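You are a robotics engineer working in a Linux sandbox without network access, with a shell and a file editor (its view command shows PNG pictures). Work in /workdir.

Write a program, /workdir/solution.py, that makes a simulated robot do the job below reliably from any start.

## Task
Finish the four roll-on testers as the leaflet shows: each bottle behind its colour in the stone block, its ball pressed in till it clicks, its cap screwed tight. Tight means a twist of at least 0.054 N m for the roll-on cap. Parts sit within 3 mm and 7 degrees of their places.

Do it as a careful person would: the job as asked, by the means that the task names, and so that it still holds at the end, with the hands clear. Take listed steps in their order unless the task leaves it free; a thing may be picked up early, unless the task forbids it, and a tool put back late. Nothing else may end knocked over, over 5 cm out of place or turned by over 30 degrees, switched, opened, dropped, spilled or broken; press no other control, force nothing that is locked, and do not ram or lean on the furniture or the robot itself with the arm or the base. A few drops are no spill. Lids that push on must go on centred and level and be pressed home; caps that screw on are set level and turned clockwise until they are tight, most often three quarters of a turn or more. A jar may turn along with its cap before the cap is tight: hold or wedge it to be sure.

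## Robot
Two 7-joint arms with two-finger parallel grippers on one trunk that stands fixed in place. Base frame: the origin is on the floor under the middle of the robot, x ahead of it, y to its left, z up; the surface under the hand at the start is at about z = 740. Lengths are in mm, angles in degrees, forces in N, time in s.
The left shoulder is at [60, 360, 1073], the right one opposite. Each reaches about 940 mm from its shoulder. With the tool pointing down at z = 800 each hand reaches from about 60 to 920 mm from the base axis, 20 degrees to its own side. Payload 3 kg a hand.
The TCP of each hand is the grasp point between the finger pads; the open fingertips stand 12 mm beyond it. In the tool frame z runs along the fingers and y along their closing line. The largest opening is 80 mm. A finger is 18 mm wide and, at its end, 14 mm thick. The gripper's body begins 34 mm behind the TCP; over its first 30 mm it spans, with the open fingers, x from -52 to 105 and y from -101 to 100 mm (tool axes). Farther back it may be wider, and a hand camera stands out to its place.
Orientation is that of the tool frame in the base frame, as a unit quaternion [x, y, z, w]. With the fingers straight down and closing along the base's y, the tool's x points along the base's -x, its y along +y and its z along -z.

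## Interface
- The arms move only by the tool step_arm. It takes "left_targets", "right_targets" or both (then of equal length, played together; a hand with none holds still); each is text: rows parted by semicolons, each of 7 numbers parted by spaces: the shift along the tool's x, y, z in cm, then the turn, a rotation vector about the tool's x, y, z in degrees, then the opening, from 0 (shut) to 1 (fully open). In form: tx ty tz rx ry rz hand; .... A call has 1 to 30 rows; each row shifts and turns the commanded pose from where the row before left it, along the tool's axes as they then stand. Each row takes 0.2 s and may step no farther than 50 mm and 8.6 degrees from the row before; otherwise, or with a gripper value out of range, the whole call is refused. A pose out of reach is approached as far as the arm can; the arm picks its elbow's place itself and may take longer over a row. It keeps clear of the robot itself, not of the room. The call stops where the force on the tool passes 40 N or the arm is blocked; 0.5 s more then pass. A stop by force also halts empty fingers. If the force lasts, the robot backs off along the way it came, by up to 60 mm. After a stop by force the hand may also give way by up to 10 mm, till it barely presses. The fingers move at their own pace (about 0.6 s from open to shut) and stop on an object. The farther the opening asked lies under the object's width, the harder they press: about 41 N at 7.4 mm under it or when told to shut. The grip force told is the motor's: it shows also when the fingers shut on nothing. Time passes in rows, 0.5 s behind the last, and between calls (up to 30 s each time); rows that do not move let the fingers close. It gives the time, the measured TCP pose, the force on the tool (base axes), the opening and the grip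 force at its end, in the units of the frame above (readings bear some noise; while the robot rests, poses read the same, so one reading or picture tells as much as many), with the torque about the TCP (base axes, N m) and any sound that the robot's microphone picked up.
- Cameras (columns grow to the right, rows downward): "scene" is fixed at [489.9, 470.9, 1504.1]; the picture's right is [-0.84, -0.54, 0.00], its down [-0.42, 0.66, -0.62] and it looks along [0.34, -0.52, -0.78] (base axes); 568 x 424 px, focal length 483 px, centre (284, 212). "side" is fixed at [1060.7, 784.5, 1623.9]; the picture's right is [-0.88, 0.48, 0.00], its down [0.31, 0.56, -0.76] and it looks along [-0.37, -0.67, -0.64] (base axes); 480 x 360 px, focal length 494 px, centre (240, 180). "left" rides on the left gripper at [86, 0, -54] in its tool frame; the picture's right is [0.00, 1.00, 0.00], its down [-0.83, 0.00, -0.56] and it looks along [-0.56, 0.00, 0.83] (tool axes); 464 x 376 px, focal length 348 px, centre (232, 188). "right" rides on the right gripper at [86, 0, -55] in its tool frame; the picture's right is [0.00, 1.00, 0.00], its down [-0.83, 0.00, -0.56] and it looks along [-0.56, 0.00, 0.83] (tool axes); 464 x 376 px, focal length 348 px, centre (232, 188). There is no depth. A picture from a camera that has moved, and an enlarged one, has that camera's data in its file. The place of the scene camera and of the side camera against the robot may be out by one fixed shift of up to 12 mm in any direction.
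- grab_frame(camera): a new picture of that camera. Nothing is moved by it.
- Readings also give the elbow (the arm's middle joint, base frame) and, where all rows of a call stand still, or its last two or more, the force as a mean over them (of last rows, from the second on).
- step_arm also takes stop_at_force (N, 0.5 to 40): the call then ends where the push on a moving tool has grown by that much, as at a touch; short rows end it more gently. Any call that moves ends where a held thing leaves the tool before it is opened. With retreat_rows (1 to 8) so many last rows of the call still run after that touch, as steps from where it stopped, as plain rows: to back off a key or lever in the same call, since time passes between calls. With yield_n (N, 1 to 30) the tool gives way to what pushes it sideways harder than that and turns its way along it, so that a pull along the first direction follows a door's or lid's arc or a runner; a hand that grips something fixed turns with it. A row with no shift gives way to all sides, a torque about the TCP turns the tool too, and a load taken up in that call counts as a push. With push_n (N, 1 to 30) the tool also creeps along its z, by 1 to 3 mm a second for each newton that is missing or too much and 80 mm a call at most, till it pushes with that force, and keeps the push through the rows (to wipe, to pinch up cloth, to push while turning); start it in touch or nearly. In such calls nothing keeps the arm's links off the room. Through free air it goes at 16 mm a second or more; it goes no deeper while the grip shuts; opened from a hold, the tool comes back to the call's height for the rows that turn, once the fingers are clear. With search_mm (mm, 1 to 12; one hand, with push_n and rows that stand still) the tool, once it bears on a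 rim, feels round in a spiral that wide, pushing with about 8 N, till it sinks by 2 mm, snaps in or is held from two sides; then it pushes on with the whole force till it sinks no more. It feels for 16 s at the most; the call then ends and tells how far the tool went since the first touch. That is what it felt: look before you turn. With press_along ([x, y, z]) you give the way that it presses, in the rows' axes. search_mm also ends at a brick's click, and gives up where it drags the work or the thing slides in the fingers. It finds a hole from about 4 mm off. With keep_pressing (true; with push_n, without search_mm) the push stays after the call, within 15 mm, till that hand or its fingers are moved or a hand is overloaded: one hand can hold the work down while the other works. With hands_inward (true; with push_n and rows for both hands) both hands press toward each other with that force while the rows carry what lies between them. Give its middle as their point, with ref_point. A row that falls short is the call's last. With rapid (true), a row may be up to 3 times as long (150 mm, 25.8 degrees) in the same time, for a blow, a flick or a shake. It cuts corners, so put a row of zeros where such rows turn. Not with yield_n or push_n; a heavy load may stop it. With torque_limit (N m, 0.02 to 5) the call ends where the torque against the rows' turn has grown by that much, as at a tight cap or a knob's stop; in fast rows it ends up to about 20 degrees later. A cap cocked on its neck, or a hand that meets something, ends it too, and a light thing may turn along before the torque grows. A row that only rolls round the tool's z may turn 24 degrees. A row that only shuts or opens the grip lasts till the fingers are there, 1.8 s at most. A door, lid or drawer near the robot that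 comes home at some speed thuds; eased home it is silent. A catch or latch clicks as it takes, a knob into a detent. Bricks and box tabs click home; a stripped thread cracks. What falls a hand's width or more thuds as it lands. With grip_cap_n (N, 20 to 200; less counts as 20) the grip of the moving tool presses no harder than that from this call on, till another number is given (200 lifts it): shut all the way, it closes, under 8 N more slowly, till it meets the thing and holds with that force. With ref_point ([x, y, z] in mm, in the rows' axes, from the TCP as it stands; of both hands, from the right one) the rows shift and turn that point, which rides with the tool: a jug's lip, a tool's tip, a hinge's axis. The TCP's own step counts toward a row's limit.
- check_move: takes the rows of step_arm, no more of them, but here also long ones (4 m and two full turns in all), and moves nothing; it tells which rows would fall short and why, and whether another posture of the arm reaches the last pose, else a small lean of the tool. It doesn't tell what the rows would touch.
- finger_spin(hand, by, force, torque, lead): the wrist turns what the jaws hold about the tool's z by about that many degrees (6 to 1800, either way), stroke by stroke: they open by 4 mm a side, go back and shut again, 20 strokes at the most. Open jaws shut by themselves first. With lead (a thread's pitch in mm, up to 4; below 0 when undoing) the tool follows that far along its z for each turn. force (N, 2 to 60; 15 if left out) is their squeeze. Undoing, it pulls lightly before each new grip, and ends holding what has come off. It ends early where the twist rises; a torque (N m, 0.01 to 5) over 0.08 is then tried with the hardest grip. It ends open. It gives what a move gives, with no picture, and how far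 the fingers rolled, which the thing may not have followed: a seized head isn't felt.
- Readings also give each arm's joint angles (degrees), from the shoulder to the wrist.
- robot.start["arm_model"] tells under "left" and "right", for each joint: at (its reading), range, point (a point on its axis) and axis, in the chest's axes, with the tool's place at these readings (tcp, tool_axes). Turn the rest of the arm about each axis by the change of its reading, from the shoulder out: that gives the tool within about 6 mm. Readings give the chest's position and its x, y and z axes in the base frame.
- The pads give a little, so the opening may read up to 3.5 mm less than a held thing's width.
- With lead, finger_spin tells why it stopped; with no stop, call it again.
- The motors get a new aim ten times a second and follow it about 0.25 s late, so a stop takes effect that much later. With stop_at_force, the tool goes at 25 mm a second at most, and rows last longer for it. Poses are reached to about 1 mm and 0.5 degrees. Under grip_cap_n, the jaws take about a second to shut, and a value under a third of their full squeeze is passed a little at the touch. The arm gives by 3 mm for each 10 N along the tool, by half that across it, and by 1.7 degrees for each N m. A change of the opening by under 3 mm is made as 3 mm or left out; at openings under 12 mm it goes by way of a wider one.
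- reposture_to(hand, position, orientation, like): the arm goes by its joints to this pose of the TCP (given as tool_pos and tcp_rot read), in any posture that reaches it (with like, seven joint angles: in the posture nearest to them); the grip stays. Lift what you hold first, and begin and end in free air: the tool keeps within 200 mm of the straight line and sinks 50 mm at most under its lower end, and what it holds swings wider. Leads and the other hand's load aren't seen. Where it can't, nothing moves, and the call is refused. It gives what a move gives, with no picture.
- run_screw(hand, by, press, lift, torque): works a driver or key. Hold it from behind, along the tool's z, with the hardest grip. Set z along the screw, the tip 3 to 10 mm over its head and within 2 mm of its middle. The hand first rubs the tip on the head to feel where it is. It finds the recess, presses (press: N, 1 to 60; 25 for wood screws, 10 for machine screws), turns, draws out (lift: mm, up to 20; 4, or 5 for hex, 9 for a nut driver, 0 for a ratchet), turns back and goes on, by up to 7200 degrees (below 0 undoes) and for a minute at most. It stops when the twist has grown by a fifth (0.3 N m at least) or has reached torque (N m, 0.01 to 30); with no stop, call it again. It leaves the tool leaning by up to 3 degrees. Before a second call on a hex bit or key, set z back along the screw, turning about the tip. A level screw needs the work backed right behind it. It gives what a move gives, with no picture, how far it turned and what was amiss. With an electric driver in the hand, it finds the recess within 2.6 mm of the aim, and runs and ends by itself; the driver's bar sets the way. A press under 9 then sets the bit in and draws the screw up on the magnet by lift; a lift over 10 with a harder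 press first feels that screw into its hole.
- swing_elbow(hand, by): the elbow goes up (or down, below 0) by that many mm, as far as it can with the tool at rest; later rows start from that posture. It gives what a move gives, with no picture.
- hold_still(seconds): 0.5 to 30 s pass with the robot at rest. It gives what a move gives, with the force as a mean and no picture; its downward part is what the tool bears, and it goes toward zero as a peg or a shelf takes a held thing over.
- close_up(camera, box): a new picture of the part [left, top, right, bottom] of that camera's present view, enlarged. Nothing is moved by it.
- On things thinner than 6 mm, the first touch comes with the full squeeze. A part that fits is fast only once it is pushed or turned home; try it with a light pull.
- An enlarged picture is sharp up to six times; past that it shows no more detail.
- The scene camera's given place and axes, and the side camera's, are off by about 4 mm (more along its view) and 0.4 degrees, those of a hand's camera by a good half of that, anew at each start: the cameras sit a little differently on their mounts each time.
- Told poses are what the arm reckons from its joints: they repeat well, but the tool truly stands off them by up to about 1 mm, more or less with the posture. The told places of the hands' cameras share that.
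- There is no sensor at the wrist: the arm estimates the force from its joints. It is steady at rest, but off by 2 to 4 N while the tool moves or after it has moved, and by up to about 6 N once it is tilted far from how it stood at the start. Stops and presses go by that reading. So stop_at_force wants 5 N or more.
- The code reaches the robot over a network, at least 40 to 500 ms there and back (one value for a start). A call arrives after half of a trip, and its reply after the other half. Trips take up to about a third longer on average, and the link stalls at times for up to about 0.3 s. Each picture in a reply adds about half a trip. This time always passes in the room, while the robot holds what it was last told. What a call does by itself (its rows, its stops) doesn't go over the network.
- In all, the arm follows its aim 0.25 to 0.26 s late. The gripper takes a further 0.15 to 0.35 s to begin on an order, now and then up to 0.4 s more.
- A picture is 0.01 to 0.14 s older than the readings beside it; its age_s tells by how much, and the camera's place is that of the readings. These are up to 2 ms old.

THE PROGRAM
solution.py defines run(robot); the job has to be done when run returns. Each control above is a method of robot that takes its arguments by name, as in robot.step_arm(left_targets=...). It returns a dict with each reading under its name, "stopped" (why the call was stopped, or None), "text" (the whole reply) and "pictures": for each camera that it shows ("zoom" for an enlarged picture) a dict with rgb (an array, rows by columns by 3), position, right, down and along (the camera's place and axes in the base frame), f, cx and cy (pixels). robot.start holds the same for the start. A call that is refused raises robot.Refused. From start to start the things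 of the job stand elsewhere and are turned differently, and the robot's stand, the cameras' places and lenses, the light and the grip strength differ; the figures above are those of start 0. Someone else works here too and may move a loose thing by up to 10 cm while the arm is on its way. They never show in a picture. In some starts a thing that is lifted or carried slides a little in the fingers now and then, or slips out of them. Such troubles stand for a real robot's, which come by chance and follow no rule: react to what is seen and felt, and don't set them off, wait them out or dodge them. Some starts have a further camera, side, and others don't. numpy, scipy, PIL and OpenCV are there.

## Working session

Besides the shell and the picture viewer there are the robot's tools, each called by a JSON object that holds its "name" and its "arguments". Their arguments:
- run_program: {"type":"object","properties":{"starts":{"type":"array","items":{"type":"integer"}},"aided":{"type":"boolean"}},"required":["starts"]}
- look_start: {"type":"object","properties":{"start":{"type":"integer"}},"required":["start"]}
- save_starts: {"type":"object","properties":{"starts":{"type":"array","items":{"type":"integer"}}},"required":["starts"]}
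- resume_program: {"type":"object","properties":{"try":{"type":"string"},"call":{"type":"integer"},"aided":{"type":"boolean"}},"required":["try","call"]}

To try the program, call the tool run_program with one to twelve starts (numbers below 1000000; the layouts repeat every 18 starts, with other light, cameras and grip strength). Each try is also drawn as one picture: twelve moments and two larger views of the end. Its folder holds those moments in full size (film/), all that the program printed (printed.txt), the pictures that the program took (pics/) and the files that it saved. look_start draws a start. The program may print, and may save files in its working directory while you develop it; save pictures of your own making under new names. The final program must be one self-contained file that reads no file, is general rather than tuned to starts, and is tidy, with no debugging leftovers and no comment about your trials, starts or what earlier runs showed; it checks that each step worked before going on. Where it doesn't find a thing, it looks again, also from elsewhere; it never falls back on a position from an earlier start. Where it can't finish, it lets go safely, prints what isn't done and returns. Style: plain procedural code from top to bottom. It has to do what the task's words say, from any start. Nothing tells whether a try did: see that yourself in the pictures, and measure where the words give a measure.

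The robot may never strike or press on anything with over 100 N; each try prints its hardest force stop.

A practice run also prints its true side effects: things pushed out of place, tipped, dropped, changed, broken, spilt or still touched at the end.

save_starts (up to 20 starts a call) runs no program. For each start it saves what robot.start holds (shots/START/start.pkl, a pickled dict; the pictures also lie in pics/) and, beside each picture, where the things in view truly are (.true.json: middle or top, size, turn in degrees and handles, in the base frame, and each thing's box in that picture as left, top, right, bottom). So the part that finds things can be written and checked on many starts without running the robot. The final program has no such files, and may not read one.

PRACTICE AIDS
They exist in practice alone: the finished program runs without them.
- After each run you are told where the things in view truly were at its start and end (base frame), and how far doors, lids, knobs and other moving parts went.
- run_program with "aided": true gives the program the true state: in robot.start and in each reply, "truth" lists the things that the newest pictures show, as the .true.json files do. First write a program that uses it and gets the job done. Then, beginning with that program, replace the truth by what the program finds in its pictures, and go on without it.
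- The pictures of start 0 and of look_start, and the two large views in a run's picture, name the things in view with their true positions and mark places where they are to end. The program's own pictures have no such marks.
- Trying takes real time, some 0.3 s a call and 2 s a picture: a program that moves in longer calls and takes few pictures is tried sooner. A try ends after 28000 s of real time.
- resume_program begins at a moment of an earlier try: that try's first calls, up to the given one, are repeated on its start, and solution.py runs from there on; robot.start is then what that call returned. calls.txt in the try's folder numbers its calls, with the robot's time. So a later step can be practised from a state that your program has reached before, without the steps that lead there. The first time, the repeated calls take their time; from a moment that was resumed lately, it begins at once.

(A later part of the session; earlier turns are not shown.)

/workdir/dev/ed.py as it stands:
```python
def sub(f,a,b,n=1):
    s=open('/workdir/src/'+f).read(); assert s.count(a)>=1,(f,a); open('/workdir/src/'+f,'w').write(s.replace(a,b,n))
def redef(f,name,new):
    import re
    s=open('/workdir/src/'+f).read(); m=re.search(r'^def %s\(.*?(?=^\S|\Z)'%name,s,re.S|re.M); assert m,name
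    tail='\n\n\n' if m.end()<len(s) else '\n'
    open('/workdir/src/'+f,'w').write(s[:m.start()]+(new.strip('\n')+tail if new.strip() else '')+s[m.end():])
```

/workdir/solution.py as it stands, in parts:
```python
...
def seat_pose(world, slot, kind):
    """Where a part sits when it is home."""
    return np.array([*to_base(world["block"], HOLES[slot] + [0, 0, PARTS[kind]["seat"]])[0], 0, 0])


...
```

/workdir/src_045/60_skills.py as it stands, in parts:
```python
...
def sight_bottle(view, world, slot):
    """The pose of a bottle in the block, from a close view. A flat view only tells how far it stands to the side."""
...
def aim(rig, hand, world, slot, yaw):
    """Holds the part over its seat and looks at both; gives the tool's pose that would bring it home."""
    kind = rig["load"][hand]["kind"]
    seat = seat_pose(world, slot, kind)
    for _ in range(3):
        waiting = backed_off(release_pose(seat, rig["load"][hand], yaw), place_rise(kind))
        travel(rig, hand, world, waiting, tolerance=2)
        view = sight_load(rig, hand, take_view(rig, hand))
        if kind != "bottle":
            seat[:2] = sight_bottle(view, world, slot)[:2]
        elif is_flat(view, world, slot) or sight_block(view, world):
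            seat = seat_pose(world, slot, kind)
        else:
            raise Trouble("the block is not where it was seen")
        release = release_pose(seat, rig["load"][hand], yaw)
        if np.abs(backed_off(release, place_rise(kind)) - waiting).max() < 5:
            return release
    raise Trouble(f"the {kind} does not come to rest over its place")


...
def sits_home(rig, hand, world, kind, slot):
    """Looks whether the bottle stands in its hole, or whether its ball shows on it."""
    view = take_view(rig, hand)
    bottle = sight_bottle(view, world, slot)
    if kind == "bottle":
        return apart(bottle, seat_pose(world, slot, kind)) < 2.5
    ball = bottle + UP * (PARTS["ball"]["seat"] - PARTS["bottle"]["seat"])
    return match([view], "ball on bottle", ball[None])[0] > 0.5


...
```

```bash
cd /workdir/dev; python3 - <<'EOF'
from ed import *
sub('60_skills.py','''            seat[:2] = sight_bottle(view, world, slot)[:2]
''','''            bottle = sight_bottle(view, world, slot)
            seat[:2] = (bottle + seat_pose(world, slot, kind))[:2] / 2
''')
EOF
cd ..; python3 dev/build.py; python3 dev/lint.py; grep -n "^def aim" -A 22 solution.py; md5sum solution.py
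```

```text
unused in find_parts spots
1793 lines
1516:def aim(rig, hand, world, slot, yaw):
1517-    """Holds the part over its seat and looks at both; gives the tool's pose that would bring it home."""
1518-    kind = rig["load"][hand]["kind"]
1519-    seat = seat_pose(world, slot, kind)
1520-    for _ in range(3):
1521-        waiting = backed_off(release_pose(seat, rig["load"][hand], yaw), place_rise(kind))
1522-        travel(rig, hand, world, waiting, tolerance=2)
1523-        view = sight_load(rig, hand, take_view(rig, hand))
1524-        if kind != "bottle":
1525-            bottle = sight_bottle(view, world, slot)
1526-            seat[:2] = (bottle + seat_pose(world, slot, kind))[:2] / 2
1527-        elif is_flat(view, world, slot) or sight_block(view, world):
1528-            seat = seat_pose(world, slot, kind)
1529-        else:
1530-            raise Trouble("the block is not where it was seen")
1531-        release = release_pose(seat, rig["load"][hand], yaw)
1532-        if np.abs(backed_off(release, place_rise(kind)) - waiting).max() < 5:
1533-            return release
1534-    raise Trouble(f"the {kind} does not come to rest over its place")
1535-
1536-
1537-def has_clicked(rig, world, slot):
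1538-    return any(apart(place, seat_pose(world, slot, "ball")) < 25 for place in rig["clicks"])
3ba67a0e369e94ddfd0f371dde7d18d6  solution.py
```

{"name": "run_program", "arguments": {"starts": [54,55,56,57,58,59,60,61,62,63,64,65]}}

```text
start 54: the program ran to its end; ended at 1405 s after 724 calls; force stops 0; side effects: none; picture: runs/047_start54/film.png
truly, at the start (base frame, mm): stone tester block middle [747.0, -18.0, 754.0], turned 163.0 degrees; lavender roll-on bottle middle [591.0, 225.0, 775.0], turned -124.0 degrees; mint roll-on bottle middle [668.0, 86.0, 775.0], turned 167.0 degrees; calendula roll-on bottle middle [820.0, 174.0, 775.0], turned -43.0 degrees; rose roll-on bottle middle [677.0, 146.0, 775.0], turned -85.0 degrees; roller ball middle [794.0, -127.0, 765.0], turned -95.0 degrees; roll-on cap middle [729.0, -119.0, 754.0], turned -89.0 degrees; roller ball middle [790.0, -172.0, 765.0], turned -95.0 degrees; roll-on cap middle [715.0, -171.0, 754.0], turned -114.0 degrees; roller ball middle [786.0, -217.0, 765.0], turned -95.0 degrees; roll-on cap middle [602.0, 21.0, 750.0], turned -34.0 degrees; roller ball middle [783.0, -262.0, 765.0], turned -95.0 degrees; roll-on cap middle [575.0, -85.0, 750.0], turned -116.0 degrees; roller ball holder middle [788.0, -194.0, 751.0], turned -95.0 degrees
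truly, at the end (base frame, mm): stone tester block middle [747.0, -18.0, 754.0], turned 163.0 degrees; lavender roll-on bottle middle [809.0, -47.0, 785.0], turned 111.0 degrees; mint roll-on bottle middle [766.0, -34.0, 785.0], turned -99.0 degrees; calendula roll-on bottle middle [722.0, -20.0, 785.0], turned -159.0 degrees; rose roll-on bottle middle [678.0, -7.0, 785.0], turned 137.0 degrees; roller ball middle [809.0, -47.0, 823.0], turned 118.0 degrees; roll-on cap middle [809.0, -47.0, 824.0], turned 72.0 degrees; roller ball middle [766.0, -34.0, 823.0], turned 2.0 degrees; roll-on cap middle [766.0, -34.0, 824.0], turned 21.0 degrees; roller ball middle [722.0, -20.0, 823.0], turned 119.0 degrees; roll-on cap middle [722.0, -20.0, 824.0], turned 32.0 degrees; roller ball middle [678.0, -7.0, 823.0], turned 160.0 degrees; roll-on cap middle [678.0, -7.0, 824.0], turned 89.0 degrees
pink tester, bottle: the bottle is not where it was seen
All four testers are finished.

start 55: the program ran to its end; ended at 1152 s after 636 calls; force stops 0; side effects: none; picture: runs/047_start55/film.png
truly, at the start (base frame, mm): stone tester block middle [611.0, 34.0, 754.0], turned 65.0 degrees; lavender roll-on bottle middle [487.0, 150.0, 775.0], turned -132.0 degrees; mint roll-on bottle middle [681.0, 226.0, 775.0], turned -98.0 degrees; calendula roll-on bottle middle [539.0, 206.0, 775.0], turned 115.0 degrees; rose roll-on bottle middle [630.0, 212.0, 775.0], turned -50.0 degrees; roller ball middle [680.0, -151.0, 765.0], turned -86.0 degrees; roll-on cap middle [545.0, -102.0, 754.0], turned -96.0 degrees; roller ball middle [683.0, -196.0, 765.0], turned -86.0 degrees; roll-on cap middle [651.0, -98.0, 754.0], turned -78.0 degrees;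 roller ball middle [685.0, -241.0, 765.0], turned -86.0 degrees; roll-on cap middle [504.0, -39.0, 750.0], turned -6.0 degrees; roller ball middle [688.0, -286.0, 765.0], turned -86.0 degrees; roll-on cap middle [598.0, -153.0, 750.0], turned -62.0 degrees; roller ball holder middle [684.0, -219.0, 751.0], turned -86.0 degrees; roll-on tester leaflet middle [827.0, 85.0, 873.0], turned -90.0 degrees
truly, at the end (base frame, mm): stone tester block middle [611.0, 34.0, 754.0], turned 65.0 degrees; lavender roll-on bottle middle [573.0, -24.0, 785.0], turned 69.0 degrees; mint roll-on bottle middle [592.0, 18.0, 785.0], turned 35.0 degrees; calendula roll-on bottle middle [612.0, 60.0, 785.0], turned 57.0 degrees; rose roll-on bottle middle [631.0, 101.0, 785.0], turned -170.0 degrees; roller ball middle [573.0, -24.0, 823.0], turned 144.0 degrees; roll-on cap middle [573.0, -24.0, 824.0], turned 165.0 degrees; roller ball middle [592.0, 18.0, 823.0], turned 123.0 degrees; roll-on cap middle [592.0, 18.0, 824.0], turned 56.0 degrees; roller ball middle [612.0, 60.0, 823.0], turned -115.0 degrees; roll-on cap middle [612.0, 60.0, 824.0], turned 112.0 degrees; roller ball middle [631.0, 101.0, 823.0], turned 169.0 degrees; roll-on cap middle [631.0, 101.0, 824.0], turned 11.0 degrees; roller ball holder middle [684.0, -219.0, 751.0], turned -86.0 degrees
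All four testers are finished.

start 56: the program ran to its end; ended at 1151 s after 600 calls; force stops 0; side effects: none; picture: runs/047_start56/film.png
truly, at the start (base frame, mm): stone tester block middle [659.0, -35.0, 754.0], turned 10.0 degrees; lavender roll-on bottle middle [692.0, 174.0, 775.0], turned -111.0 degrees; mint roll-on bottle middle [691.0, 81.0, 775.0], turned -100.0 degrees; calendula roll-on bottle middle [549.0, 161.0, 775.0], turned -78.0 degrees; rose roll-on bottle middle [685.0, 238.0, 775.0], turned -58.0 degrees; roller ball middle [736.0, -173.0, 765.0], turned -91.0 degrees; roll-on cap middle [606.0, -114.0, 754.0], turned -87.0 degrees; roller ball middle [735.0, -218.0, 765.0], turned -91.0 degrees; roll-on cap middle [558.0, -170.0, 754.0], turned -69.0 degrees; roller ball middle [734.0, -263.0, 765.0], turned -91.0 degrees; roll-on cap middle [481.0, -153.0, 750.0], turned 99.0 degrees; roller ball middle [733.0, -308.0, 765.0], turned -91.0 degrees; roll-on cap middle [677.0, -185.0, 754.0], turned -117.0 degrees; roller ball holder middle [735.0, -241.0, 751.0], turned -91.0 degrees; roll-on tester leaflet middle [933.0, 3.0, 873.0], turned -72.0 degrees
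truly, at the end (base frame, mm): stone tester block middle [659.0, -35.0, 754.0], turned 9.0 degrees; lavender roll-on bottle middle [590.0, -36.0, 785.0], turned 135.0 degrees; mint roll-on bottle middle [635.0, -28.0, 785.0], turned 136.0 degrees; calendula roll-on bottle middle [680.0, -21.0, 785.0], turned 161.0 degrees; rose roll-on bottle middle [725.0, -13.0, 785.0], turned 172.0 degrees; roller ball middle [590.0, -36.0, 823.0], turned 125.0 degrees; roll-on cap middle [590.0, -36.0, 824.0], turned 84.0 degrees; roller ball middle [635.0, -28.0, 823.0], turned 130.0 degrees; roll-on cap middle [635.0, -28.0, 824.0], turned 166.0 degrees; roller ball middle [680.0, -21.0, 823.0], turned 132.0 degrees; roll-on cap middle [725.0, -13.0, 824.0], turned 155.0 degrees; roller ball middle [725.0, -13.0, 823.0], turned 138.0 degrees; roll-on cap middle [680.0, -21.0, 824.0], turned 61.0 degrees; sage spray bottle middle [580.0, 511.0, 786.0], turned -90.0 degrees; nettle dropper bottle middle [646.0, 511.0, 791.0], turned -112.0 degrees; cayenne pill bottle middle [580.0, 577.0, 775.0], turned -101.0 degrees
orange tester, cap: the cap is not where it was seen
All four testers are finished.

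start 57: the program ran to its end; ended at 1068 s after 602 calls; force stops 0; side effects: none; picture: runs/047_start57/film.png
truly, at the start (base frame, mm): stone tester block middle [572.0, 5.0, 754.0], turned 4.0 degrees; lavender roll-on bottle middle [638.0, 323.0, 775.0], turned -96.0 degrees; mint roll-on bottle middle [650.0, 110.0, 775.0], turned -90.0 degrees; calendula roll-on bottle middle [520.0, 137.0, 775.0], turned -43.0 degrees; rose roll-on bottle middle [657.0, 240.0, 775.0], turned 67.0 degrees; roller ball middle [683.0, -74.0, 765.0], turned -92.0 degrees; roll-on cap middle [619.0, -102.0, 754.0], turned -68.0 degrees; roller ball middle [682.0, -119.0, 765.0], turned -92.0 degrees; roll-on cap middle [577.0, -95.0, 754.0], turned -96.0 degrees; roller ball middle [681.0, -164.0, 765.0], turned -92.0 degrees; roll-on cap middle [495.0, -129.0, 754.0], turned -100.0 degrees; roller ball middle [679.0, -209.0, 765.0], turned -92.0 degrees; roll-on cap middle [540.0, -207.0, 750.0], turned -110.0 degrees; roll-on tester leaflet middle [853.0, 77.0, 873.0], turned -96.0 degrees; roller ball holder middle [681.0, -141.0, 751.0], turned -92.0 degrees
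truly, at the end (base frame, mm): stone tester block middle [572.0, 6.0, 754.0], turned 4.0 degrees; lavender roll-on bottle middle [502.0, 11.0, 785.0], turned 147.0 degrees; mint roll-on bottle middle [548.0, 14.0, 785.0], turned 163.0 degrees; calendula roll-on bottle middle [595.0, 17.0, 785.0], turned -151.0 degrees; rose roll-on bottle middle [640.0, 20.0, 785.0], turned -45.0 degrees; roller ball middle [502.0, 11.0, 823.0], turned 152.0 degrees; roll-on cap middle [548.0, 14.0, 824.0], turned -162.0 degrees; roller ball middle [548.0, 14.0, 823.0], turned 145.0 degrees; roll-on cap middle [502.0, 11.0, 824.0], turned 43.0 degrees; roller ball middle [595.0, 17.0, 823.0], turned 116.0 degrees; roll-on cap middle [595.0, 17.0, 824.0], turned 106.0 degrees; roller ball middle [640.0, 20.0, 823.0], turned 172.0 degrees; roll-on cap middle [640.0, 20.0, 824.0], turned 174.0 degrees; sage spray bottle middle [530.0, 561.0, 786.0], turned -90.0 degrees; nettle dropper bottle middle [596.0, 561.0, 791.0], turned -112.0 degrees; cayenne pill bottle middle [530.0, 627.0, 775.0], turned -101.0 degrees
All four testers are finished.

start 58: the program ran to its end; ended at 1056 s after 591 calls; force stops 0; side effects: none; picture: runs/047_start58/film.png
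truly, at the start (base frame, mm): stone tester block middle [642.0, 69.0, 754.0], turned -63.0 degrees; lavender roll-on bottle middle [535.0, 261.0, 775.0], turned -96.0 degrees; mint roll-on bottle middle [765.0, 143.0, 775.0], turned -107.0 degrees; calendula roll-on bottle middle [512.0, 87.0, 775.0], turned -65.0 degrees; rose roll-on bottle middle [557.0, 308.0, 775.0], turned -22.0 degrees; roller ball middle [768.0, -92.0, 765.0], turned -87.0 degrees; roll-on cap middle [526.0, 18.0, 754.0], turned -77.0 degrees; roller ball middle [770.0, -137.0, 765.0], turned -87.0 degrees; roll-on cap middle [672.0, -165.0, 754.0], turned -60.0 degrees; roller ball middle [773.0, -181.0, 765.0], turned -87.0 degrees; roll-on cap middle [599.0, -124.0, 750.0], turned -92.0 degrees; roller ball middle [776.0, -226.0, 765.0], turned -87.0 degrees; roll-on cap middle [503.0, -104.0, 754.0], turned -61.0 degrees; roller ball holder middle [772.0, -159.0, 751.0], turned -87.0 degrees
truly, at the end (base frame, mm): stone tester block middle [643.0, 69.0, 754.0], turned -63.0 degrees; lavender roll-on bottle middle [620.0, 136.0, 785.0], turned 72.0 degrees; mint roll-on bottle middle [641.0, 95.0, 785.0], turned 137.0 degrees; calendula roll-on bottle middle [662.0, 53.0, 785.0], turned -175.0 degrees; rose roll-on bottle middle [682.0, 12.0, 785.0], turned -141.0 degrees; roller ball middle [620.0, 136.0, 823.0], turned 164.0 degrees; roll-on cap middle [620.0, 136.0, 824.0], turned 161.0 degrees; roller ball middle [641.0, 95.0, 823.0], turned 172.0 degrees; roll-on cap middle [662.0, 53.0, 824.0], turned -109.0 degrees; roller ball middle [662.0, 53.0, 823.0], turned 177.0 degrees; roll-on cap middle [682.0, 12.0, 824.0], turned 179.0 degrees; roller ball middle [682.0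, 12.0, 823.0], turned 154.0 degrees; roll-on cap middle [641.0, 95.0, 824.0], turned -161.0 degrees
All four testers are finished.

start 59: the program ran to its end; ended at 1041 s after 585 calls; force stops 0; side effects: none; picture: runs/047_start59/film.png
truly, at the start (base frame, mm): stone tester block middle [572.0, 31.0, 754.0], turned 159.0 degrees; lavender roll-on bottle middle [535.0, 312.0, 775.0], turned -154.0 degrees; mint roll-on bottle middle [666.0, 190.0, 775.0], turned 96.0 degrees; calendula roll-on bottle middle [635.0, 150.0, 775.0], turned -78.0 degrees; rose roll-on bottle middle [752.0, 156.0, 775.0], turned -51.0 degrees; roller ball middle [781.0, -8.0, 765.0], turned -93.0 degrees; roll-on cap middle [720.0, 14.0, 754.0], turned -95.0 degrees; roller ball middle [779.0, -53.0, 765.0], turned -93.0 degrees; roll-on cap middle [672.0, -165.0, 754.0], turned -120.0 degrees; roller ball middle [777.0, -98.0, 765.0], turned -93.0 degrees; roll-on cap middle [540.0, -125.0, 754.0], turned -84.0 degrees; roller ball middle [775.0, -143.0, 765.0], turned -93.0 degrees; roll-on cap middle [705.0, -245.0, 750.0], turned 160.0 degrees; roller ball holder middle [778.0, -76.0, 751.0], turned -93.0 degrees; nettle dropper bottle middle [596.0, 561.0, 791.0], turned -112.0 degrees; ginger pill bottle middle [662.0, 561.0, 775.0], turned -79.0 degrees
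truly, at the end (base frame, mm): stone tester block middle [572.0, 31.0, 754.0], turned 159.0 degrees; lavender roll-on bottle middle [633.0, -3.0, 785.0], turned 86.0 degrees; mint roll-on bottle middle [590.0, 13.0, 785.0], turned -76.0 degrees; calendula roll-on bottle middle [547.0, 30.0, 785.0], turned 32.0 degrees; rose roll-on bottle middle [504.0, 46.0, 785.0], turned -165.0 degrees; roll-on cap middle [633.0, -3.0, 824.0], turned -94.0 degrees; roller ball middle [590.0, 13.0, 823.0], turned 110.0 degrees; roll-on cap middle [547.0, 30.0, 824.0], turned -10.0 degrees; roll-on cap middle [590.0, 13.0, 824.0], turned 116.0 degrees; roll-on cap middle [504.0, 46.0, 824.0], turned 36.0 degrees; sage spray bottle middle [530.0, 561.0, 786.0], turned -90.0 degrees; nettle dropper bottle middle [596.0, 561.0, 791.0], turned -112.0 degrees; cayenne pill bottle middle [530.0, 627.0, 775.0], turned -101.0 degrees; ginger pill bottle middle [662.0, 561.0, 775.0], turned -79.0 degrees; hawthorn spray bottle middle [596.0, 627.0, 786.0], turned -68.0 degrees
All four testers are finished.

start 60: the program ran to its end; ended at 1129 s after 666 calls; force stops 0; side effects: none; picture: runs/047_start60/film.png
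truly, at the start (base frame, mm): stone tester block middle [588.0, 26.0, 754.0], turned -68.0 degrees; lavender roll-on bottle middle [468.0, 246.0, 775.0], turned -152.0 degrees; mint roll-on bottle middle [678.0, 199.0, 775.0], turned -123.0 degrees; calendula roll-on bottle middle [589.0, 158.0, 775.0], turned -95.0 degrees; rose roll-on bottle middle [559.0, 237.0, 775.0], turned -38.0 degrees; roller ball middle [697.0, -76.0, 765.0], turned -84.0 degrees; roll-on cap middle [513.0, -119.0, 754.0], turned -90.0 degrees; roller ball middle [701.0, -120.0, 765.0], turned -84.0 degrees; roll-on cap middle [511.0, -187.0, 750.0], turned 3.0 degrees; roller ball middle [706.0, -165.0, 765.0], turned -84.0 degrees; roll-on cap middle [443.0, -97.0, 750.0], turned -106.0 degrees; roller ball middle [711.0, -210.0, 765.0], turned -84.0 degrees; roll-on cap middle [560.0, -221.0, 754.0], turned -115.0 degrees; roll-on tester leaflet middle [862.0, 79.0, 873.0], turned -94.0 degrees; roller ball holder middle [704.0, -143.0, 751.0], turned -84.0 degrees; ginger pill bottle middle [662.0, 561.0, 775.0], turned -79.0 degrees
truly, at the end (base frame, mm): stone tester block middle [588.0, 26.0, 754.0], turned -68.0 degrees; lavender roll-on bottle middle [571.0, 94.0, 785.0], turned 48.0 degrees; mint roll-on bottle middle [589.0, 51.0, 785.0], turned -29.0 degrees; calendula roll-on bottle middle [606.0, 9.0, 785.0], turned 160.0 degrees; rose roll-on bottle middle [624.0, -33.0, 785.0], turned -177.0 degrees; roller ball middle [571.0, 94.0, 823.0], turned -139.0 degrees; roll-on cap middle [571.0, 94.0, 824.0], turned 140.0 degrees; roller ball middle [589.0, 51.0, 823.0], turned -19.0 degrees; roll-on cap middle [624.0, -33.0, 824.0], turned 100.0 degrees; roller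 ball middle [606.0, 9.0, 823.0], turned 171.0 degrees; roll-on cap middle [606.0, 9.0, 824.0], turned -12.0 degrees; roller ball middle [624.0, -33.0, 823.0], turned 107.0 degrees; roll-on cap middle [589.0, 51.0, 824.0], turned -19.0 degrees; sage spray bottle middle [530.0, 561.0, 786.0], turned -90.0 degrees; nettle dropper bottle middle [596.0, 561.0, 791.0], turned -112.0 degrees; cayenne pill bottle middle [530.0, 627.0, 775.0], turned -101.0 degrees
orange tester, cap: the cap is not where it was seen
All four testers are finished.

start 61: the program ran to its end; ended at 1124 s after 611 calls; force stops 0; side effects: none; picture: runs/047_start61/film.png
truly, at the start (base frame, mm): stone tester block middle [599.0, 65.0, 754.0], turned -20.0 degrees; lavender roll-on bottle middle [483.0, 232.0, 775.0], turned -142.0 degrees; mint roll-on bottle middle [620.0, 238.0, 775.0], turned -95.0 degrees; calendula roll-on bottle middle [680.0, 223.0, 775.0], turned -52.0 degrees; rose roll-on bottle middle [702.0, 334.0, 775.0], turned 87.0 degrees; roller ball middle [678.0, -163.0, 765.0], turned -91.0 degrees; roll-on cap middle [636.0, -110.0, 750.0], turned 95.0 degrees; roller ball middle [677.0, -208.0, 765.0], turned -91.0 degrees; roll-on cap middle [688.0, -45.0, 754.0], turned -77.0 degrees; roller ball middle [677.0, -253.0, 765.0], turned -91.0 degrees; roll-on cap middle [503.0, -53.0, 754.0], turned -80.0 degrees; roller ball middle [676.0, -298.0, 765.0], turned -91.0 degrees; roll-on cap middle [458.0, -186.0, 754.0], turned -87.0 degrees; roller ball holder middle [677.0, -230.0, 751.0], turned -91.0 degrees; sage spray bottle middle [530.0, 561.0, 786.0], turned -90.0 degrees; roll-on tester leaflet middle [852.0, 46.0, 873.0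], turned -94.0 degrees
truly, at the end (base frame, mm): stone tester block middle [599.0, 65.0, 754.0], turned -20.0 degrees; lavender roll-on bottle middle [537.0, 99.0, 785.0], turned 111.0 degrees; mint roll-on bottle middle [580.0, 83.0, 785.0], turned 119.0 degrees; calendula roll-on bottle middle [623.0, 67.0, 785.0], turned 110.0 degrees; rose roll-on bottle middle [667.0, 51.0, 785.0], turned -150.0 degrees; roller ball middle [537.0, 99.0, 823.0], turned 118.0 degrees; roll-on cap middle [667.0, 51.0, 824.0], turned 49.0 degrees; roller ball middle [580.0, 83.0, 823.0], turned 108.0 degrees; roll-on cap middle [580.0, 83.0, 824.0], turned -150.0 degrees; roller ball middle [623.0, 67.0, 823.0], turned 28.0 degrees; roll-on cap middle [537.0, 99.0, 824.0], turned 173.0 degrees; roller ball middle [667.0, 51.0, 823.0], turned 33.0 degrees; roll-on cap middle [623.0, 67.0, 824.0], turned 120.0 degrees; sage spray bottle middle [530.0, 561.0, 786.0], turned -90.0 degrees; nettle dropper bottle middle [596.0, 561.0, 791.0], turned -112.0 degrees; roller ball holder middle [677.0, -230.0, 751.0], turned -91.0 degrees
All four testers are finished.

start 62: the program ran to its end; ended at 1155 s after 612 calls; force stops 0; side effects: none; picture: runs/047_start62/film.png
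truly, at the start (base frame, mm): stone tester block middle [642.0, 87.0, 754.0], turned -142.0 degrees; lavender roll-on bottle middle [621.0, 245.0, 775.0], turned -167.0 degrees; mint roll-on bottle middle [688.0, 224.0, 775.0], turned 177.0 degrees; calendula roll-on bottle middle [578.0, 227.0, 775.0], turned -66.0 degrees; rose roll-on bottle middle [746.0, 213.0, 775.0], turned -63.0 degrees; roller ball middle [734.0, -144.0, 765.0], turned -90.0 degrees; roll-on cap middle [577.0, -64.0, 754.0], turned -126.0 degrees; roller ball middle [734.0, -189.0, 765.0], turned -90.0 degrees; roll-on cap middle [573.0, -159.0, 754.0], turned -87.0 degrees; roller ball middle [733.0, -234.0, 765.0], turned -90.0 degrees; roll-on cap middle [517.0, -46.0, 750.0], turned -21.0 degrees; roller ball middle [733.0, -279.0, 765.0], turned -90.0 degrees; roll-on cap middle [615.0, -165.0, 754.0], turned -82.0 degrees; roller ball holder middle [733.0, -212.0, 751.0], turned -90.0 degrees
truly, at the end (base frame, mm): stone tester block middle [638.0, 86.0, 754.0], turned -142.0 degrees; lavender roll-on bottle middle [698.0, 120.0, 785.0], turned -4.0 degrees; mint roll-on bottle middle [662.0, 92.0, 785.0], turned 118.0 degrees; calendula roll-on bottle middle [626.0, 64.0, 785.0], turned -157.0 degrees; rose roll-on bottle middle [589.0, 36.0, 785.0], turned -169.0 degrees; roller ball middle [698.0, 120.0, 823.0], turned 121.0 degrees; roll-on cap middle [698.0, 120.0, 824.0], turned 160.0 degrees; roller ball middle [662.0, 92.0, 823.0], turned 165.0 degrees; roll-on cap middle [626.0, 64.0, 824.0], turned 151.0 degrees; roller ball middle [626.0, 64.0, 823.0], turned 149.0 degrees; roll-on cap middle [589.0, 36.0, 824.0], turned 155.0 degrees; roller ball middle [589.0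, 36.0, 823.0], turned 149.0 degrees; roll-on cap middle [662.0, 92.0, 824.0], turned 157.0 degrees; sage spray bottle middle [580.0, 561.0, 786.0], turned -90.0 degrees; nettle dropper bottle middle [646.0, 561.0, 791.0], turned -112.0 degrees; cayenne pill bottle middle [580.0, 627.0, 775.0], turned -101.0 degrees
All four testers are finished.

start 63: the program ran to its end; ended at 1237 s after 590 calls; force stops 0; side effects: none; picture: runs/047_start63/film.png
truly, at the start (base frame, mm): stone tester block middle [652.0, 71.0, 754.0], turned -77.0 degrees; lavender roll-on bottle middle [640.0, 234.0, 775.0], turned -124.0 degrees; mint roll-on bottle middle [725.0, 216.0, 775.0], turned -133.0 degrees; calendula roll-on bottle middle [520.0, 117.0, 775.0], turned -80.0 degrees; rose roll-on bottle middle [754.0, 298.0, 775.0], turned 130.0 degrees; roller ball middle [709.0, -97.0, 765.0], turned -103.0 degrees; roll-on cap middle [512.0, -50.0, 754.0], turned -126.0 degrees; roller ball middle [699.0, -140.0, 765.0], turned -103.0 degrees; roll-on cap middle [565.0, -59.0, 754.0], turned -71.0 degrees; roller ball middle [689.0, -184.0, 765.0], turned -103.0 degrees; roll-on cap middle [471.0, -126.0, 754.0], turned -93.0 degrees; roller ball middle [678.0, -228.0, 765.0], turned -103.0 degrees; roll-on cap middle [486.0, -206.0, 754.0], turned -110.0 degrees; roller ball holder middle [694.0, -162.0, 751.0], turned -103.0 degrees; roll-on tester leaflet middle [875.0, -75.0, 873.0], turned -95.0 degrees; nettle dropper bottle middle [596.0, 561.0, 791.0], turned -112.0 degrees
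truly, at the end (base frame, mm): stone tester block middle [652.0, 71.0, 754.0], turned -77.0 degrees; lavender roll-on bottle middle [647.0, 141.0, 785.0], turned 116.0 degrees; mint roll-on bottle middle [657.0, 96.0, 785.0], turned 106.0 degrees; calendula roll-on bottle middle [666.0, 51.0, 785.0], turned 167.0 degrees; rose roll-on bottle middle [677.0, 6.0, 785.0], turned 19.0 degrees; roll-on cap middle [657.0, 96.0, 824.0], turned 121.0 degrees; roll-on cap middle [647.0, 141.0, 824.0], turned 154.0 degrees; roll-on cap middle [666.0, 51.0, 824.0], turned 169.0 degrees; roll-on cap middle [677.0, 6.0, 824.0], turned 169.0 degrees; sage spray bottle middle [530.0, 561.0, 786.0], turned -90.0 degrees; nettle dropper bottle middle [596.0, 561.0, 791.0], turned -112.0 degrees; cayenne pill bottle middle [530.0, 627.0, 775.0], turned -101.0 degrees; ginger pill bottle middle [662.0, 561.0, 775.0], turned -79.0 degrees; hawthorn spray bottle middle [596.0, 627.0, 786.0], turned -68.0 degrees
green tester, cap: the cap is not where it was seen
All four testers are finished.

start 64: the program ran to its end; ended at 1011 s after 590 calls; force stops 0; side effects: none; picture: runs/047_start64/film.png
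truly, at the start (base frame, mm): stone tester block middle [538.0, 113.0, 754.0], turned -154.0 degrees; lavender roll-on bottle middle [669.0, 324.0, 775.0], turned -128.0 degrees; mint roll-on bottle middle [708.0, 134.0, 775.0], turned -112.0 degrees; calendula roll-on bottle middle [677.0, 94.0, 775.0], turned -85.0 degrees; rose roll-on bottle middle [566.0, 271.0, 775.0], turned -30.0 degrees; roller ball middle [699.0, -66.0, 765.0], turned -68.0 degrees; roll-on cap middle [603.0, 11.0, 754.0], turned -77.0 degrees; roller ball middle [716.0, -107.0, 765.0], turned -68.0 degrees; roll-on cap middle [626.0, -123.0, 754.0], turned -101.0 degrees; roller ball middle [733.0, -149.0, 765.0], turned -68.0 degrees; roll-on cap middle [462.0, -118.0, 754.0], turned -112.0 degrees; roller ball middle [750.0, -191.0, 765.0], turned -68.0 degrees; roll-on cap middle [642.0, -200.0, 750.0], turned -67.0 degrees; roller ball holder middle [724.0, -128.0, 751.0], turned -68.0 degrees; roll-on tester leaflet middle [941.0, -17.0, 873.0], turned -85.0 degrees
truly, at the end (base frame, mm): stone tester block middle [537.0, 113.0, 754.0], turned -155.0 degrees; lavender roll-on bottle middle [604.0, 133.0, 785.0], turned 100.0 degrees; mint roll-on bottle middle [562.0, 113.0, 785.0], turned 111.0 degrees; calendula roll-on bottle middle [520.0, 94.0, 785.0], turned 142.0 degrees; rose roll-on bottle middle [479.0, 74.0, 785.0], turned -146.0 degrees; roller ball middle [604.0, 133.0, 823.0], turned -169.0 degrees; roll-on cap middle [604.0, 133.0, 824.0], turned -178.0 degrees; roller ball middle [562.0, 113.0, 823.0], turned 141.0 degrees; roll-on cap middle [562.0, 113.0, 824.0], turned 137.0 degrees; roller ball middle [520.0, 94.0, 823.0], turned 129.0 degrees; roll-on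 cap middle [520.0, 94.0, 824.0], turned 115.0 degrees; roller ball middle [479.0, 74.0, 823.0], turned 178.0 degrees; roll-on cap middle [479.0, 74.0, 824.0], turned 21.0 degrees; sage spray bottle middle [530.0, 561.0, 786.0], turned -90.0 degrees; nettle dropper bottle middle [596.0, 561.0, 791.0], turned -112.0 degrees; cayenne pill bottle middle [530.0, 627.0, 775.0], turned -101.0 degrees
All four testers are finished.

start 65: the program ran to its end; ended at 1043 s after 614 calls; force stops 0; side effects: none; picture: runs/047_start65/film.png
truly, at the start (base frame, mm): stone tester block middle [566.0, 32.0, 754.0], turned 160.0 degrees; lavender roll-on bottle middle [543.0, 160.0, 775.0], turned 10.0 degrees; mint roll-on bottle middle [633.0, 232.0, 775.0], turned -70.0 degrees; calendula roll-on bottle middle [712.0, 214.0, 775.0], turned -65.0 degrees; rose roll-on bottle middle [588.0, 227.0, 775.0], turned -84.0 degrees; roller ball middle [680.0, -162.0, 765.0], turned -78.0 degrees; roll-on cap middle [515.0, -85.0, 754.0], turned -63.0 degrees; roller ball middle [689.0, -206.0, 765.0], turned -78.0 degrees; roll-on cap middle [615.0, -211.0, 754.0], turned -103.0 degrees; roller ball middle [698.0, -250.0, 765.0], turned -78.0 degrees; roll-on cap middle [579.0, -84.0, 754.0], turned -120.0 degrees; roller ball middle [707.0, -294.0, 765.0], turned -78.0 degrees; roll-on cap middle [575.0, -149.0, 754.0], turned -84.0 degrees; roll-on tester leaflet middle [905.0, 66.0, 873.0], turned -100.0 degrees; roller ball holder middle [694.0, -228.0, 751.0], turned -78.0 degrees; nettle dropper bottle middle [596.0, 561.0, 791.0], turned -112.0 degrees
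truly, at the end (base frame, mm): stone tester block middle [566.0, 32.0, 754.0], turned 160.0 degrees; lavender roll-on bottle middle [627.0, -2.0, 785.0], turned -128.0 degrees; mint roll-on bottle middle [584.0, 14.0, 785.0], turned 77.0 degrees; calendula roll-on bottle middle [541.0, 30.0, 785.0], turned 98.0 degrees; rose roll-on bottle middle [498.0, 46.0, 785.0], turned 69.0 degrees; roller ball middle [627.0, -2.0, 823.0], turned 159.0 degrees; roll-on cap middle [584.0, 14.0, 824.0], turned 55.0 degrees; roller ball middle [584.0, 14.0, 823.0], turned 69.0 degrees; roll-on cap middle [498.0, 46.0, 824.0], turned 51.0 degrees; roller ball middle [541.0, 30.0, 823.0], turned 84.0 degrees; roll-on cap middle [627.0, -2.0, 824.0], turned 73.0 degrees; roller ball middle [498.0, 46.0, 823.0], turned 75.0 degrees; roll-on cap middle [541.0, 30.0, 824.0], turned 79.0 degrees; sage spray bottle middle [530.0, 561.0, 786.0], turned -90.0 degrees; nettle dropper bottle middle [596.0, 561.0, 791.0], turned -112.0 degrees; roller ball holder middle [694.0, -228.0, 751.0], turned -78.0 degrees
All four testers are finished.
```

```bash
cd /workdir; md5sum solution.py; wc -l solution.py; ls; ls runs 2>/dev/null | tail -30
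```

```text
3ba67a0e369e94ddfd0f371dde7d18d6  solution.py
1792 solution.py
dev
pics
runs
shots
solution.py
src
src_020
src_038
src_045
start0
view
044_start39
044_start40
044_start41
044_start42
044_start43
045_start44
045_start45
045_start46
045_start47
045_start48
045_start49
045_start50
045_start51
045_start52
045_start53
046_start39
046_start46
046_start53
047_start54
047_start55
047_start56
047_start57
047_start58
047_start59
047_start60
047_start61
047_start62
047_start63
047_start64
047_start65
```

{"name": "run_program", "arguments": {"starts": [66,67,68,69,70,71]}}

```text
start 66: the program ran to its end; ended at 1087 s after 584 calls; force stops 0; side effects: none; picture: runs/048_start66/film.png
truly, at the start (base frame, mm): stone tester block middle [695.0, 102.0, 754.0], turned -4.0 degrees; lavender roll-on bottle middle [615.0, 245.0, 775.0], turned -108.0 degrees; mint roll-on bottle middle [725.0, 223.0, 775.0], turned -119.0 degrees; calendula roll-on bottle middle [621.0, 202.0, 775.0], turned -46.0 degrees; rose roll-on bottle middle [742.0, 305.0, 775.0], turned -70.0 degrees; roller ball middle [784.0, -142.0, 765.0], turned -121.0 degrees; roll-on cap middle [691.0, -30.0, 750.0], turned -9.0 degrees; roller ball middle [761.0, -181.0, 765.0], turned -121.0 degrees; roll-on cap middle [539.0, -62.0, 754.0], turned -65.0 degrees; roller ball middle [738.0, -220.0, 765.0], turned -121.0 degrees; roll-on cap middle [601.0, -84.0, 754.0], turned -126.0 degrees; roller ball middle [715.0, -258.0, 765.0], turned -121.0 degrees; roll-on cap middle [438.0, -79.0, 754.0], turned -112.0 degrees; roller ball holder middle [749.0, -200.0, 751.0], turned -121.0 degrees; sage spray bottle middle [530.0, 561.0, 786.0], turned -90.0 degrees
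truly, at the end (base frame, mm): stone tester block middle [695.0, 102.0, 754.0], turned -4.0 degrees; lavender roll-on bottle middle [627.0, 118.0, 785.0], turned 130.0 degrees; mint roll-on bottle middle [672.0, 114.0, 785.0], turned 64.0 degrees; calendula roll-on bottle middle [718.0, 111.0, 785.0], turned -148.0 degrees; rose roll-on bottle middle [764.0, 107.0, 785.0], turned 169.0 degrees; roller ball middle [627.0, 118.0, 823.0], turned 117.0 degrees; roll-on cap middle [764.0, 107.0, 824.0], turned 172.0 degrees; roller ball middle [672.0, 114.0, 823.0], turned 121.0 degrees; roll-on cap middle [627.0, 118.0, 824.0], turned 173.0 degrees; roller ball middle [718.0, 111.0, 823.0], turned 122.0 degrees; roll-on cap middle [672.0, 114.0, 824.0], turned 115.0 degrees; roller ball middle [764.0, 107.0, 823.0], turned 133.0 degrees; roll-on cap middle [718.0, 111.0, 824.0], turned -156.0 degrees; sage spray bottle middle [530.0, 561.0, 786.0], turned -90.0 degrees
All four testers are finished.

start 67: the program ran to its end; ended at 1207 s after 606 calls; force stops 0; side effects: none; picture: runs/048_start67/film.png
truly, at the start (base frame, mm): stone tester block middle [579.0, 17.0, 754.0], turned 40.0 degrees; lavender roll-on bottle middle [585.0, 253.0, 775.0], turned -155.0 degrees; mint roll-on bottle middle [609.0, 154.0, 775.0], turned -121.0 degrees; calendula roll-on bottle middle [635.0, 209.0, 775.0], turned -58.0 degrees; rose roll-on bottle middle [581.0, 309.0, 775.0], turned -14.0 degrees; roller ball middle [733.0, -60.0, 765.0], turned -89.0 degrees; roll-on cap middle [709.0, 0.0, 750.0], turned 37.0 degrees; roller ball middle [734.0, -105.0, 765.0], turned -89.0 degrees; roll-on cap middle [639.0, -204.0, 754.0], turned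 -57.0 degrees; roller ball middle [735.0, -150.0, 765.0], turned -89.0 degrees; roll-on cap middle [442.0, -30.0, 754.0], turned -129.0 degrees; roller ball middle [736.0, -195.0, 765.0], turned -89.0 degrees; roll-on cap middle [540.0, -197.0, 754.0], turned -115.0 degrees; roll-on tester leaflet middle [916.0, 58.0, 873.0], turned -101.0 degrees; roller ball holder middle [735.0, -128.0, 751.0], turned -89.0 degrees; nettle dropper bottle middle [596.0, 561.0, 791.0], turned -112.0 degrees
truly, at the end (base frame, mm): stone tester block middle [579.0, 17.0, 754.0], turned 40.0 degrees; lavender roll-on bottle middle [519.0, -19.0, 785.0], turned 104.0 degrees; mint roll-on bottle middle [554.0, 10.0, 785.0], turned 124.0 degrees; calendula roll-on bottle middle [590.0, 40.0, 785.0], turned -134.0 degrees; rose roll-on bottle middle [625.0, 70.0, 785.0], turned 150.0 degrees; roller ball middle [519.0, -19.0, 823.0], turned -145.0 degrees; roll-on cap middle [625.0, 70.0, 824.0], turned -155.0 degrees; roller ball middle [554.0, 10.0, 823.0], turned 140.0 degrees; roll-on cap middle [590.0, 40.0, 824.0], turned -134.0 degrees; roller ball middle [590.0, 40.0, 823.0], turned 135.0 degrees; roll-on cap middle [519.0, -19.0, 824.0], turned 116.0 degrees; roller ball middle [625.0, 70.0, 823.0], turned 60.0 degrees; roll-on cap middle [554.0, 10.0, 824.0], turned 175.0 degrees; sage spray bottle middle [530.0, 561.0, 786.0], turned -90.0 degrees; nettle dropper bottle middle [596.0, 561.0, 791.0], turned -112.0 degrees; cayenne pill bottle middle [530.0, 627.0, 775.0], turned -101.0 degrees
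All four testers are finished.

start 68: the program ran to its end; ended at 1184 s after 631 calls; force stops 0; side effects: none; picture: runs/048_start68/film.png
truly, at the start (base frame, mm): stone tester block middle [739.0, 43.0, 754.0], turned 168.0 degrees; lavender roll-on bottle middle [539.0, 129.0, 775.0], turned 157.0 degrees; mint roll-on bottle middle [733.0, 148.0, 775.0], turned -115.0 degrees; calendula roll-on bottle middle [737.0, 190.0, 775.0], turned -68.0 degrees; rose roll-on bottle middle [709.0, 246.0, 775.0], turned -77.0 degrees; roller ball middle [810.0, -201.0, 765.0], turned -101.0 degrees; roll-on cap middle [722.0, -73.0, 750.0], turned -36.0 degrees; roller ball middle [802.0, -246.0, 765.0], turned -101.0 degrees; roll-on cap middle [795.0, -128.0, 754.0], turned -68.0 degrees; roller ball middle [793.0, -290.0, 765.0], turned -101.0 degrees; roll-on cap middle [597.0, -61.0, 754.0], turned -78.0 degrees; roller ball middle [784.0, -334.0, 765.0], turned -101.0 degrees; roll-on cap middle [602.0, -115.0, 754.0], turned -113.0 degrees; roller ball holder middle [797.0, -268.0, 751.0], turned -101.0 degrees
truly, at the end (base frame, mm): stone tester block middle [739.0, 43.0, 754.0], turned 168.0 degrees; lavender roll-on bottle middle [804.0, 20.0, 785.0], turned 32.0 degrees; mint roll-on bottle middle [759.0, 28.0, 785.0], turned -99.0 degrees; calendula roll-on bottle middle [714.0, 37.0, 785.0], turned -169.0 degrees; rose roll-on bottle middle [669.0, 47.0, 785.0], turned 40.0 degrees; roller ball middle [804.0, 20.0, 823.0], turned 118.0 degrees; roll-on cap middle [669.0, 47.0, 824.0], turned -70.0 degrees; roller ball middle [759.0, 28.0, 823.0], turned -25.0 degrees; roll-on cap middle [804.0, 20.0, 824.0],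 turned 151.0 degrees; roller ball middle [714.0, 37.0, 823.0], turned 97.0 degrees; roll-on cap middle [759.0, 28.0, 824.0], turned -17.0 degrees; roller ball middle [669.0, 47.0, 823.0], turned 15.0 degrees; roll-on cap middle [714.0, 37.0, 824.0], turned 116.0 degrees
All four testers are finished.

start 69: the program ran to its end; ended at 1085 s after 616 calls; force stops 0; side effects: none; picture: runs/048_start69/film.png
truly, at the start (base frame, mm): stone tester block middle [635.0, 52.0, 754.0], turned -17.0 degrees; lavender roll-on bottle middle [575.0, 294.0, 775.0], turned -137.0 degrees; mint roll-on bottle middle [560.0, 249.0, 775.0], turned -175.0 degrees; calendula roll-on bottle middle [467.0, 79.0, 775.0], turned -70.0 degrees; rose roll-on bottle middle [786.0, 308.0, 775.0], turned 41.0 degrees; roller ball middle [701.0, -87.0, 765.0], turned -78.0 degrees; roll-on cap middle [517.0, -85.0, 750.0], turned -18.0 degrees; roller ball middle [710.0, -131.0, 765.0], turned -78.0 degrees; roll-on cap middle [498.0, -153.0, 750.0], turned 160.0 degrees; roller ball middle [719.0, -175.0, 765.0], turned -78.0 degrees; roll-on cap middle [571.0, -124.0, 750.0], turned -88.0 degrees; roller ball middle [728.0, -219.0, 765.0], turned -78.0 degrees; roll-on cap middle [618.0, -208.0, 754.0], turned -72.0 degrees; roller ball holder middle [715.0, -153.0, 751.0], turned -78.0 degrees; roll-on tester leaflet middle [916.0, 6.0, 873.0], turned -81.0 degrees
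truly, at the end (base frame, mm): stone tester block middle [635.0, 52.0, 754.0], turned -17.0 degrees; lavender roll-on bottle middle [572.0, 81.0, 785.0], turned 170.0 degrees; mint roll-on bottle middle [616.0, 68.0, 785.0], turned 62.0 degrees; calendula roll-on bottle middle [660.0, 55.0, 785.0], turned 164.0 degrees; rose roll-on bottle middle [704.0, 42.0, 785.0], turned -90.0 degrees; roller ball middle [572.0, 81.0, 823.0], turned 94.0 degrees; roll-on cap middle [616.0, 68.0, 824.0], turned -101.0 degrees; roller ball middle [616.0, 68.0, 823.0], turned 98.0 degrees; roll-on cap middle [704.0, 42.0, 824.0], turned 160.0 degrees; roller ball middle [660.0, 55.0, 823.0], turned 96.0 degrees; roll-on cap middle [660.0, 55.0, 824.0], turned 67.0 degrees; roller ball middle [704.0, 42.0, 823.0], turned 151.0 degrees; roll-on cap middle [572.0, 81.0, 824.0], turned 159.0 degrees
All four testers are finished.

start 70: the program ran to its end; ended at 1207 s after 657 calls; force stops 0; side effects: none; picture: runs/048_start70/film.png
truly, at the start (base frame, mm): stone tester block middle [636.0, 21.0, 754.0], turned -123.0 degrees; lavender roll-on bottle middle [731.0, 177.0, 775.0], turned 44.0 degrees; mint roll-on bottle middle [739.0, 228.0, 775.0], turned -79.0 degrees; calendula roll-on bottle middle [533.0, 173.0, 775.0], turned 138.0 degrees; rose roll-on bottle middle [671.0, 235.0, 775.0], turned -63.0 degrees; roller ball middle [693.0, -136.0, 765.0], turned -78.0 degrees; roll-on cap middle [523.0, -95.0, 754.0], turned -75.0 degrees; roller ball middle [702.0, -180.0, 765.0], turned -78.0 degrees; roll-on cap middle [613.0, -213.0, 750.0], turned -142.0 degrees; roller ball middle [711.0, -224.0, 765.0], turned -78.0 degrees;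 roll-on cap middle [583.0, -122.0, 750.0], turned -101.0 degrees; roller ball middle [721.0, -268.0, 765.0], turned -78.0 degrees; roll-on cap middle [515.0, -226.0, 754.0], turned -71.0 degrees; roller ball holder middle [707.0, -202.0, 751.0], turned -78.0 degrees
truly, at the end (base frame, mm): stone tester block middle [636.0, 21.0, 754.0], turned -122.0 degrees; lavender roll-on bottle middle [681.0, 73.0, 785.0], turned -65.0 degrees; mint roll-on bottle middle [656.0, 34.0, 785.0], turned -146.0 degrees; calendula roll-on bottle middle [632.0, -3.0, 785.0], turned 80.0 degrees; rose roll-on bottle middle [607.0, -42.0, 785.0], turned 106.0 degrees; roller ball middle [681.0, 73.0, 823.0], turned 129.0 degrees; roll-on cap middle [681.0, 73.0, 824.0], turned 178.0 degrees; roller ball middle [656.0, 35.0, 823.0], turned -115.0 degrees; roll-on cap middle [607.0, -42.0, 824.0], turned 8.0 degrees; roller ball middle [632.0, -3.0, 823.0], turned -137.0 degrees; roll-on cap middle [632.0, -3.0, 824.0], turned 82.0 degrees; roller ball middle [607.0, -42.0, 823.0], turned 77.0 degrees; roll-on cap middle [656.0, 35.0, 824.0], turned 177.0 degrees; roller ball holder middle [706.0, -202.0, 751.0], turned -78.0 degrees
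All four testers are finished.

start 71: the program ran to its end; ended at 1222 s after 620 calls; force stops 0; side effects: none; picture: runs/048_start71/film.png
truly, at the start (base frame, mm): stone tester block middle [606.0, -25.0, 754.0], turned -100.0 degrees; lavender roll-on bottle middle [548.0, 286.0, 775.0], turned 26.0 degrees; mint roll-on bottle middle [543.0, 147.0, 775.0], turned 23.0 degrees; calendula roll-on bottle middle [657.0, 143.0, 775.0], turned -67.0 degrees; rose roll-on bottle middle [700.0, 245.0, 775.0], turned -50.0 degrees; roller ball middle [707.0, -209.0, 765.0], turned -83.0 degrees; roll-on cap middle [474.0, -69.0, 750.0], turned 98.0 degrees; roller ball middle [712.0, -254.0, 765.0], turned -83.0 degrees; roll-on cap middle [505.0, -210.0, 750.0], turned -53.0 degrees; roller ball middle [717.0, -298.0, 765.0], turned -83.0 degrees; roll-on cap middle [457.0, -131.0, 754.0], turned -119.0 degrees; roller ball middle [722.0, -343.0, 765.0], turned -83.0 degrees; roll-on cap middle [592.0, -307.0, 754.0], turned -53.0 degrees; roller ball holder middle [715.0, -276.0, 751.0], turned -83.0 degrees; roll-on tester leaflet middle [892.0, 117.0, 873.0], turned -70.0 degrees
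truly, at the end (base frame, mm): stone tester block middle [606.0, -25.0, 754.0], turned -100.0 degrees; lavender roll-on bottle middle [628.0, 41.0, 785.0], turned -85.0 degrees; mint roll-on bottle middle [620.0, -5.0, 785.0], turned -125.0 degrees; calendula roll-on bottle middle [612.0, -49.0, 785.0], turned 172.0 degrees; rose roll-on bottle middle [603.0, -95.0, 785.0], turned 9.0 degrees; roller ball middle [628.0, 41.0, 823.0], turned 164.0 degrees; roll-on cap middle [612.0, -49.0, 824.0], turned 93.0 degrees; roller ball middle [620.0, -5.0, 823.0], turned 144.0 degrees; roll-on cap middle [603.0, -95.0, 824.0], turned 58.0 degrees; roller ball middle [612.0, -49.0, 823.0], turned 156.0 degrees; roll-on cap middle [628.0, 41.0, 824.0], turned 129.0 degrees; roller ball middle [603.0, -95.0, 823.0], turned 49.0 degrees; roll-on cap middle [620.0, -5.0, 824.0], turned -155.0 degrees; roller ball holder middle [714.0, -276.0, 751.0], turned -83.0 degrees
All four testers are finished.
```

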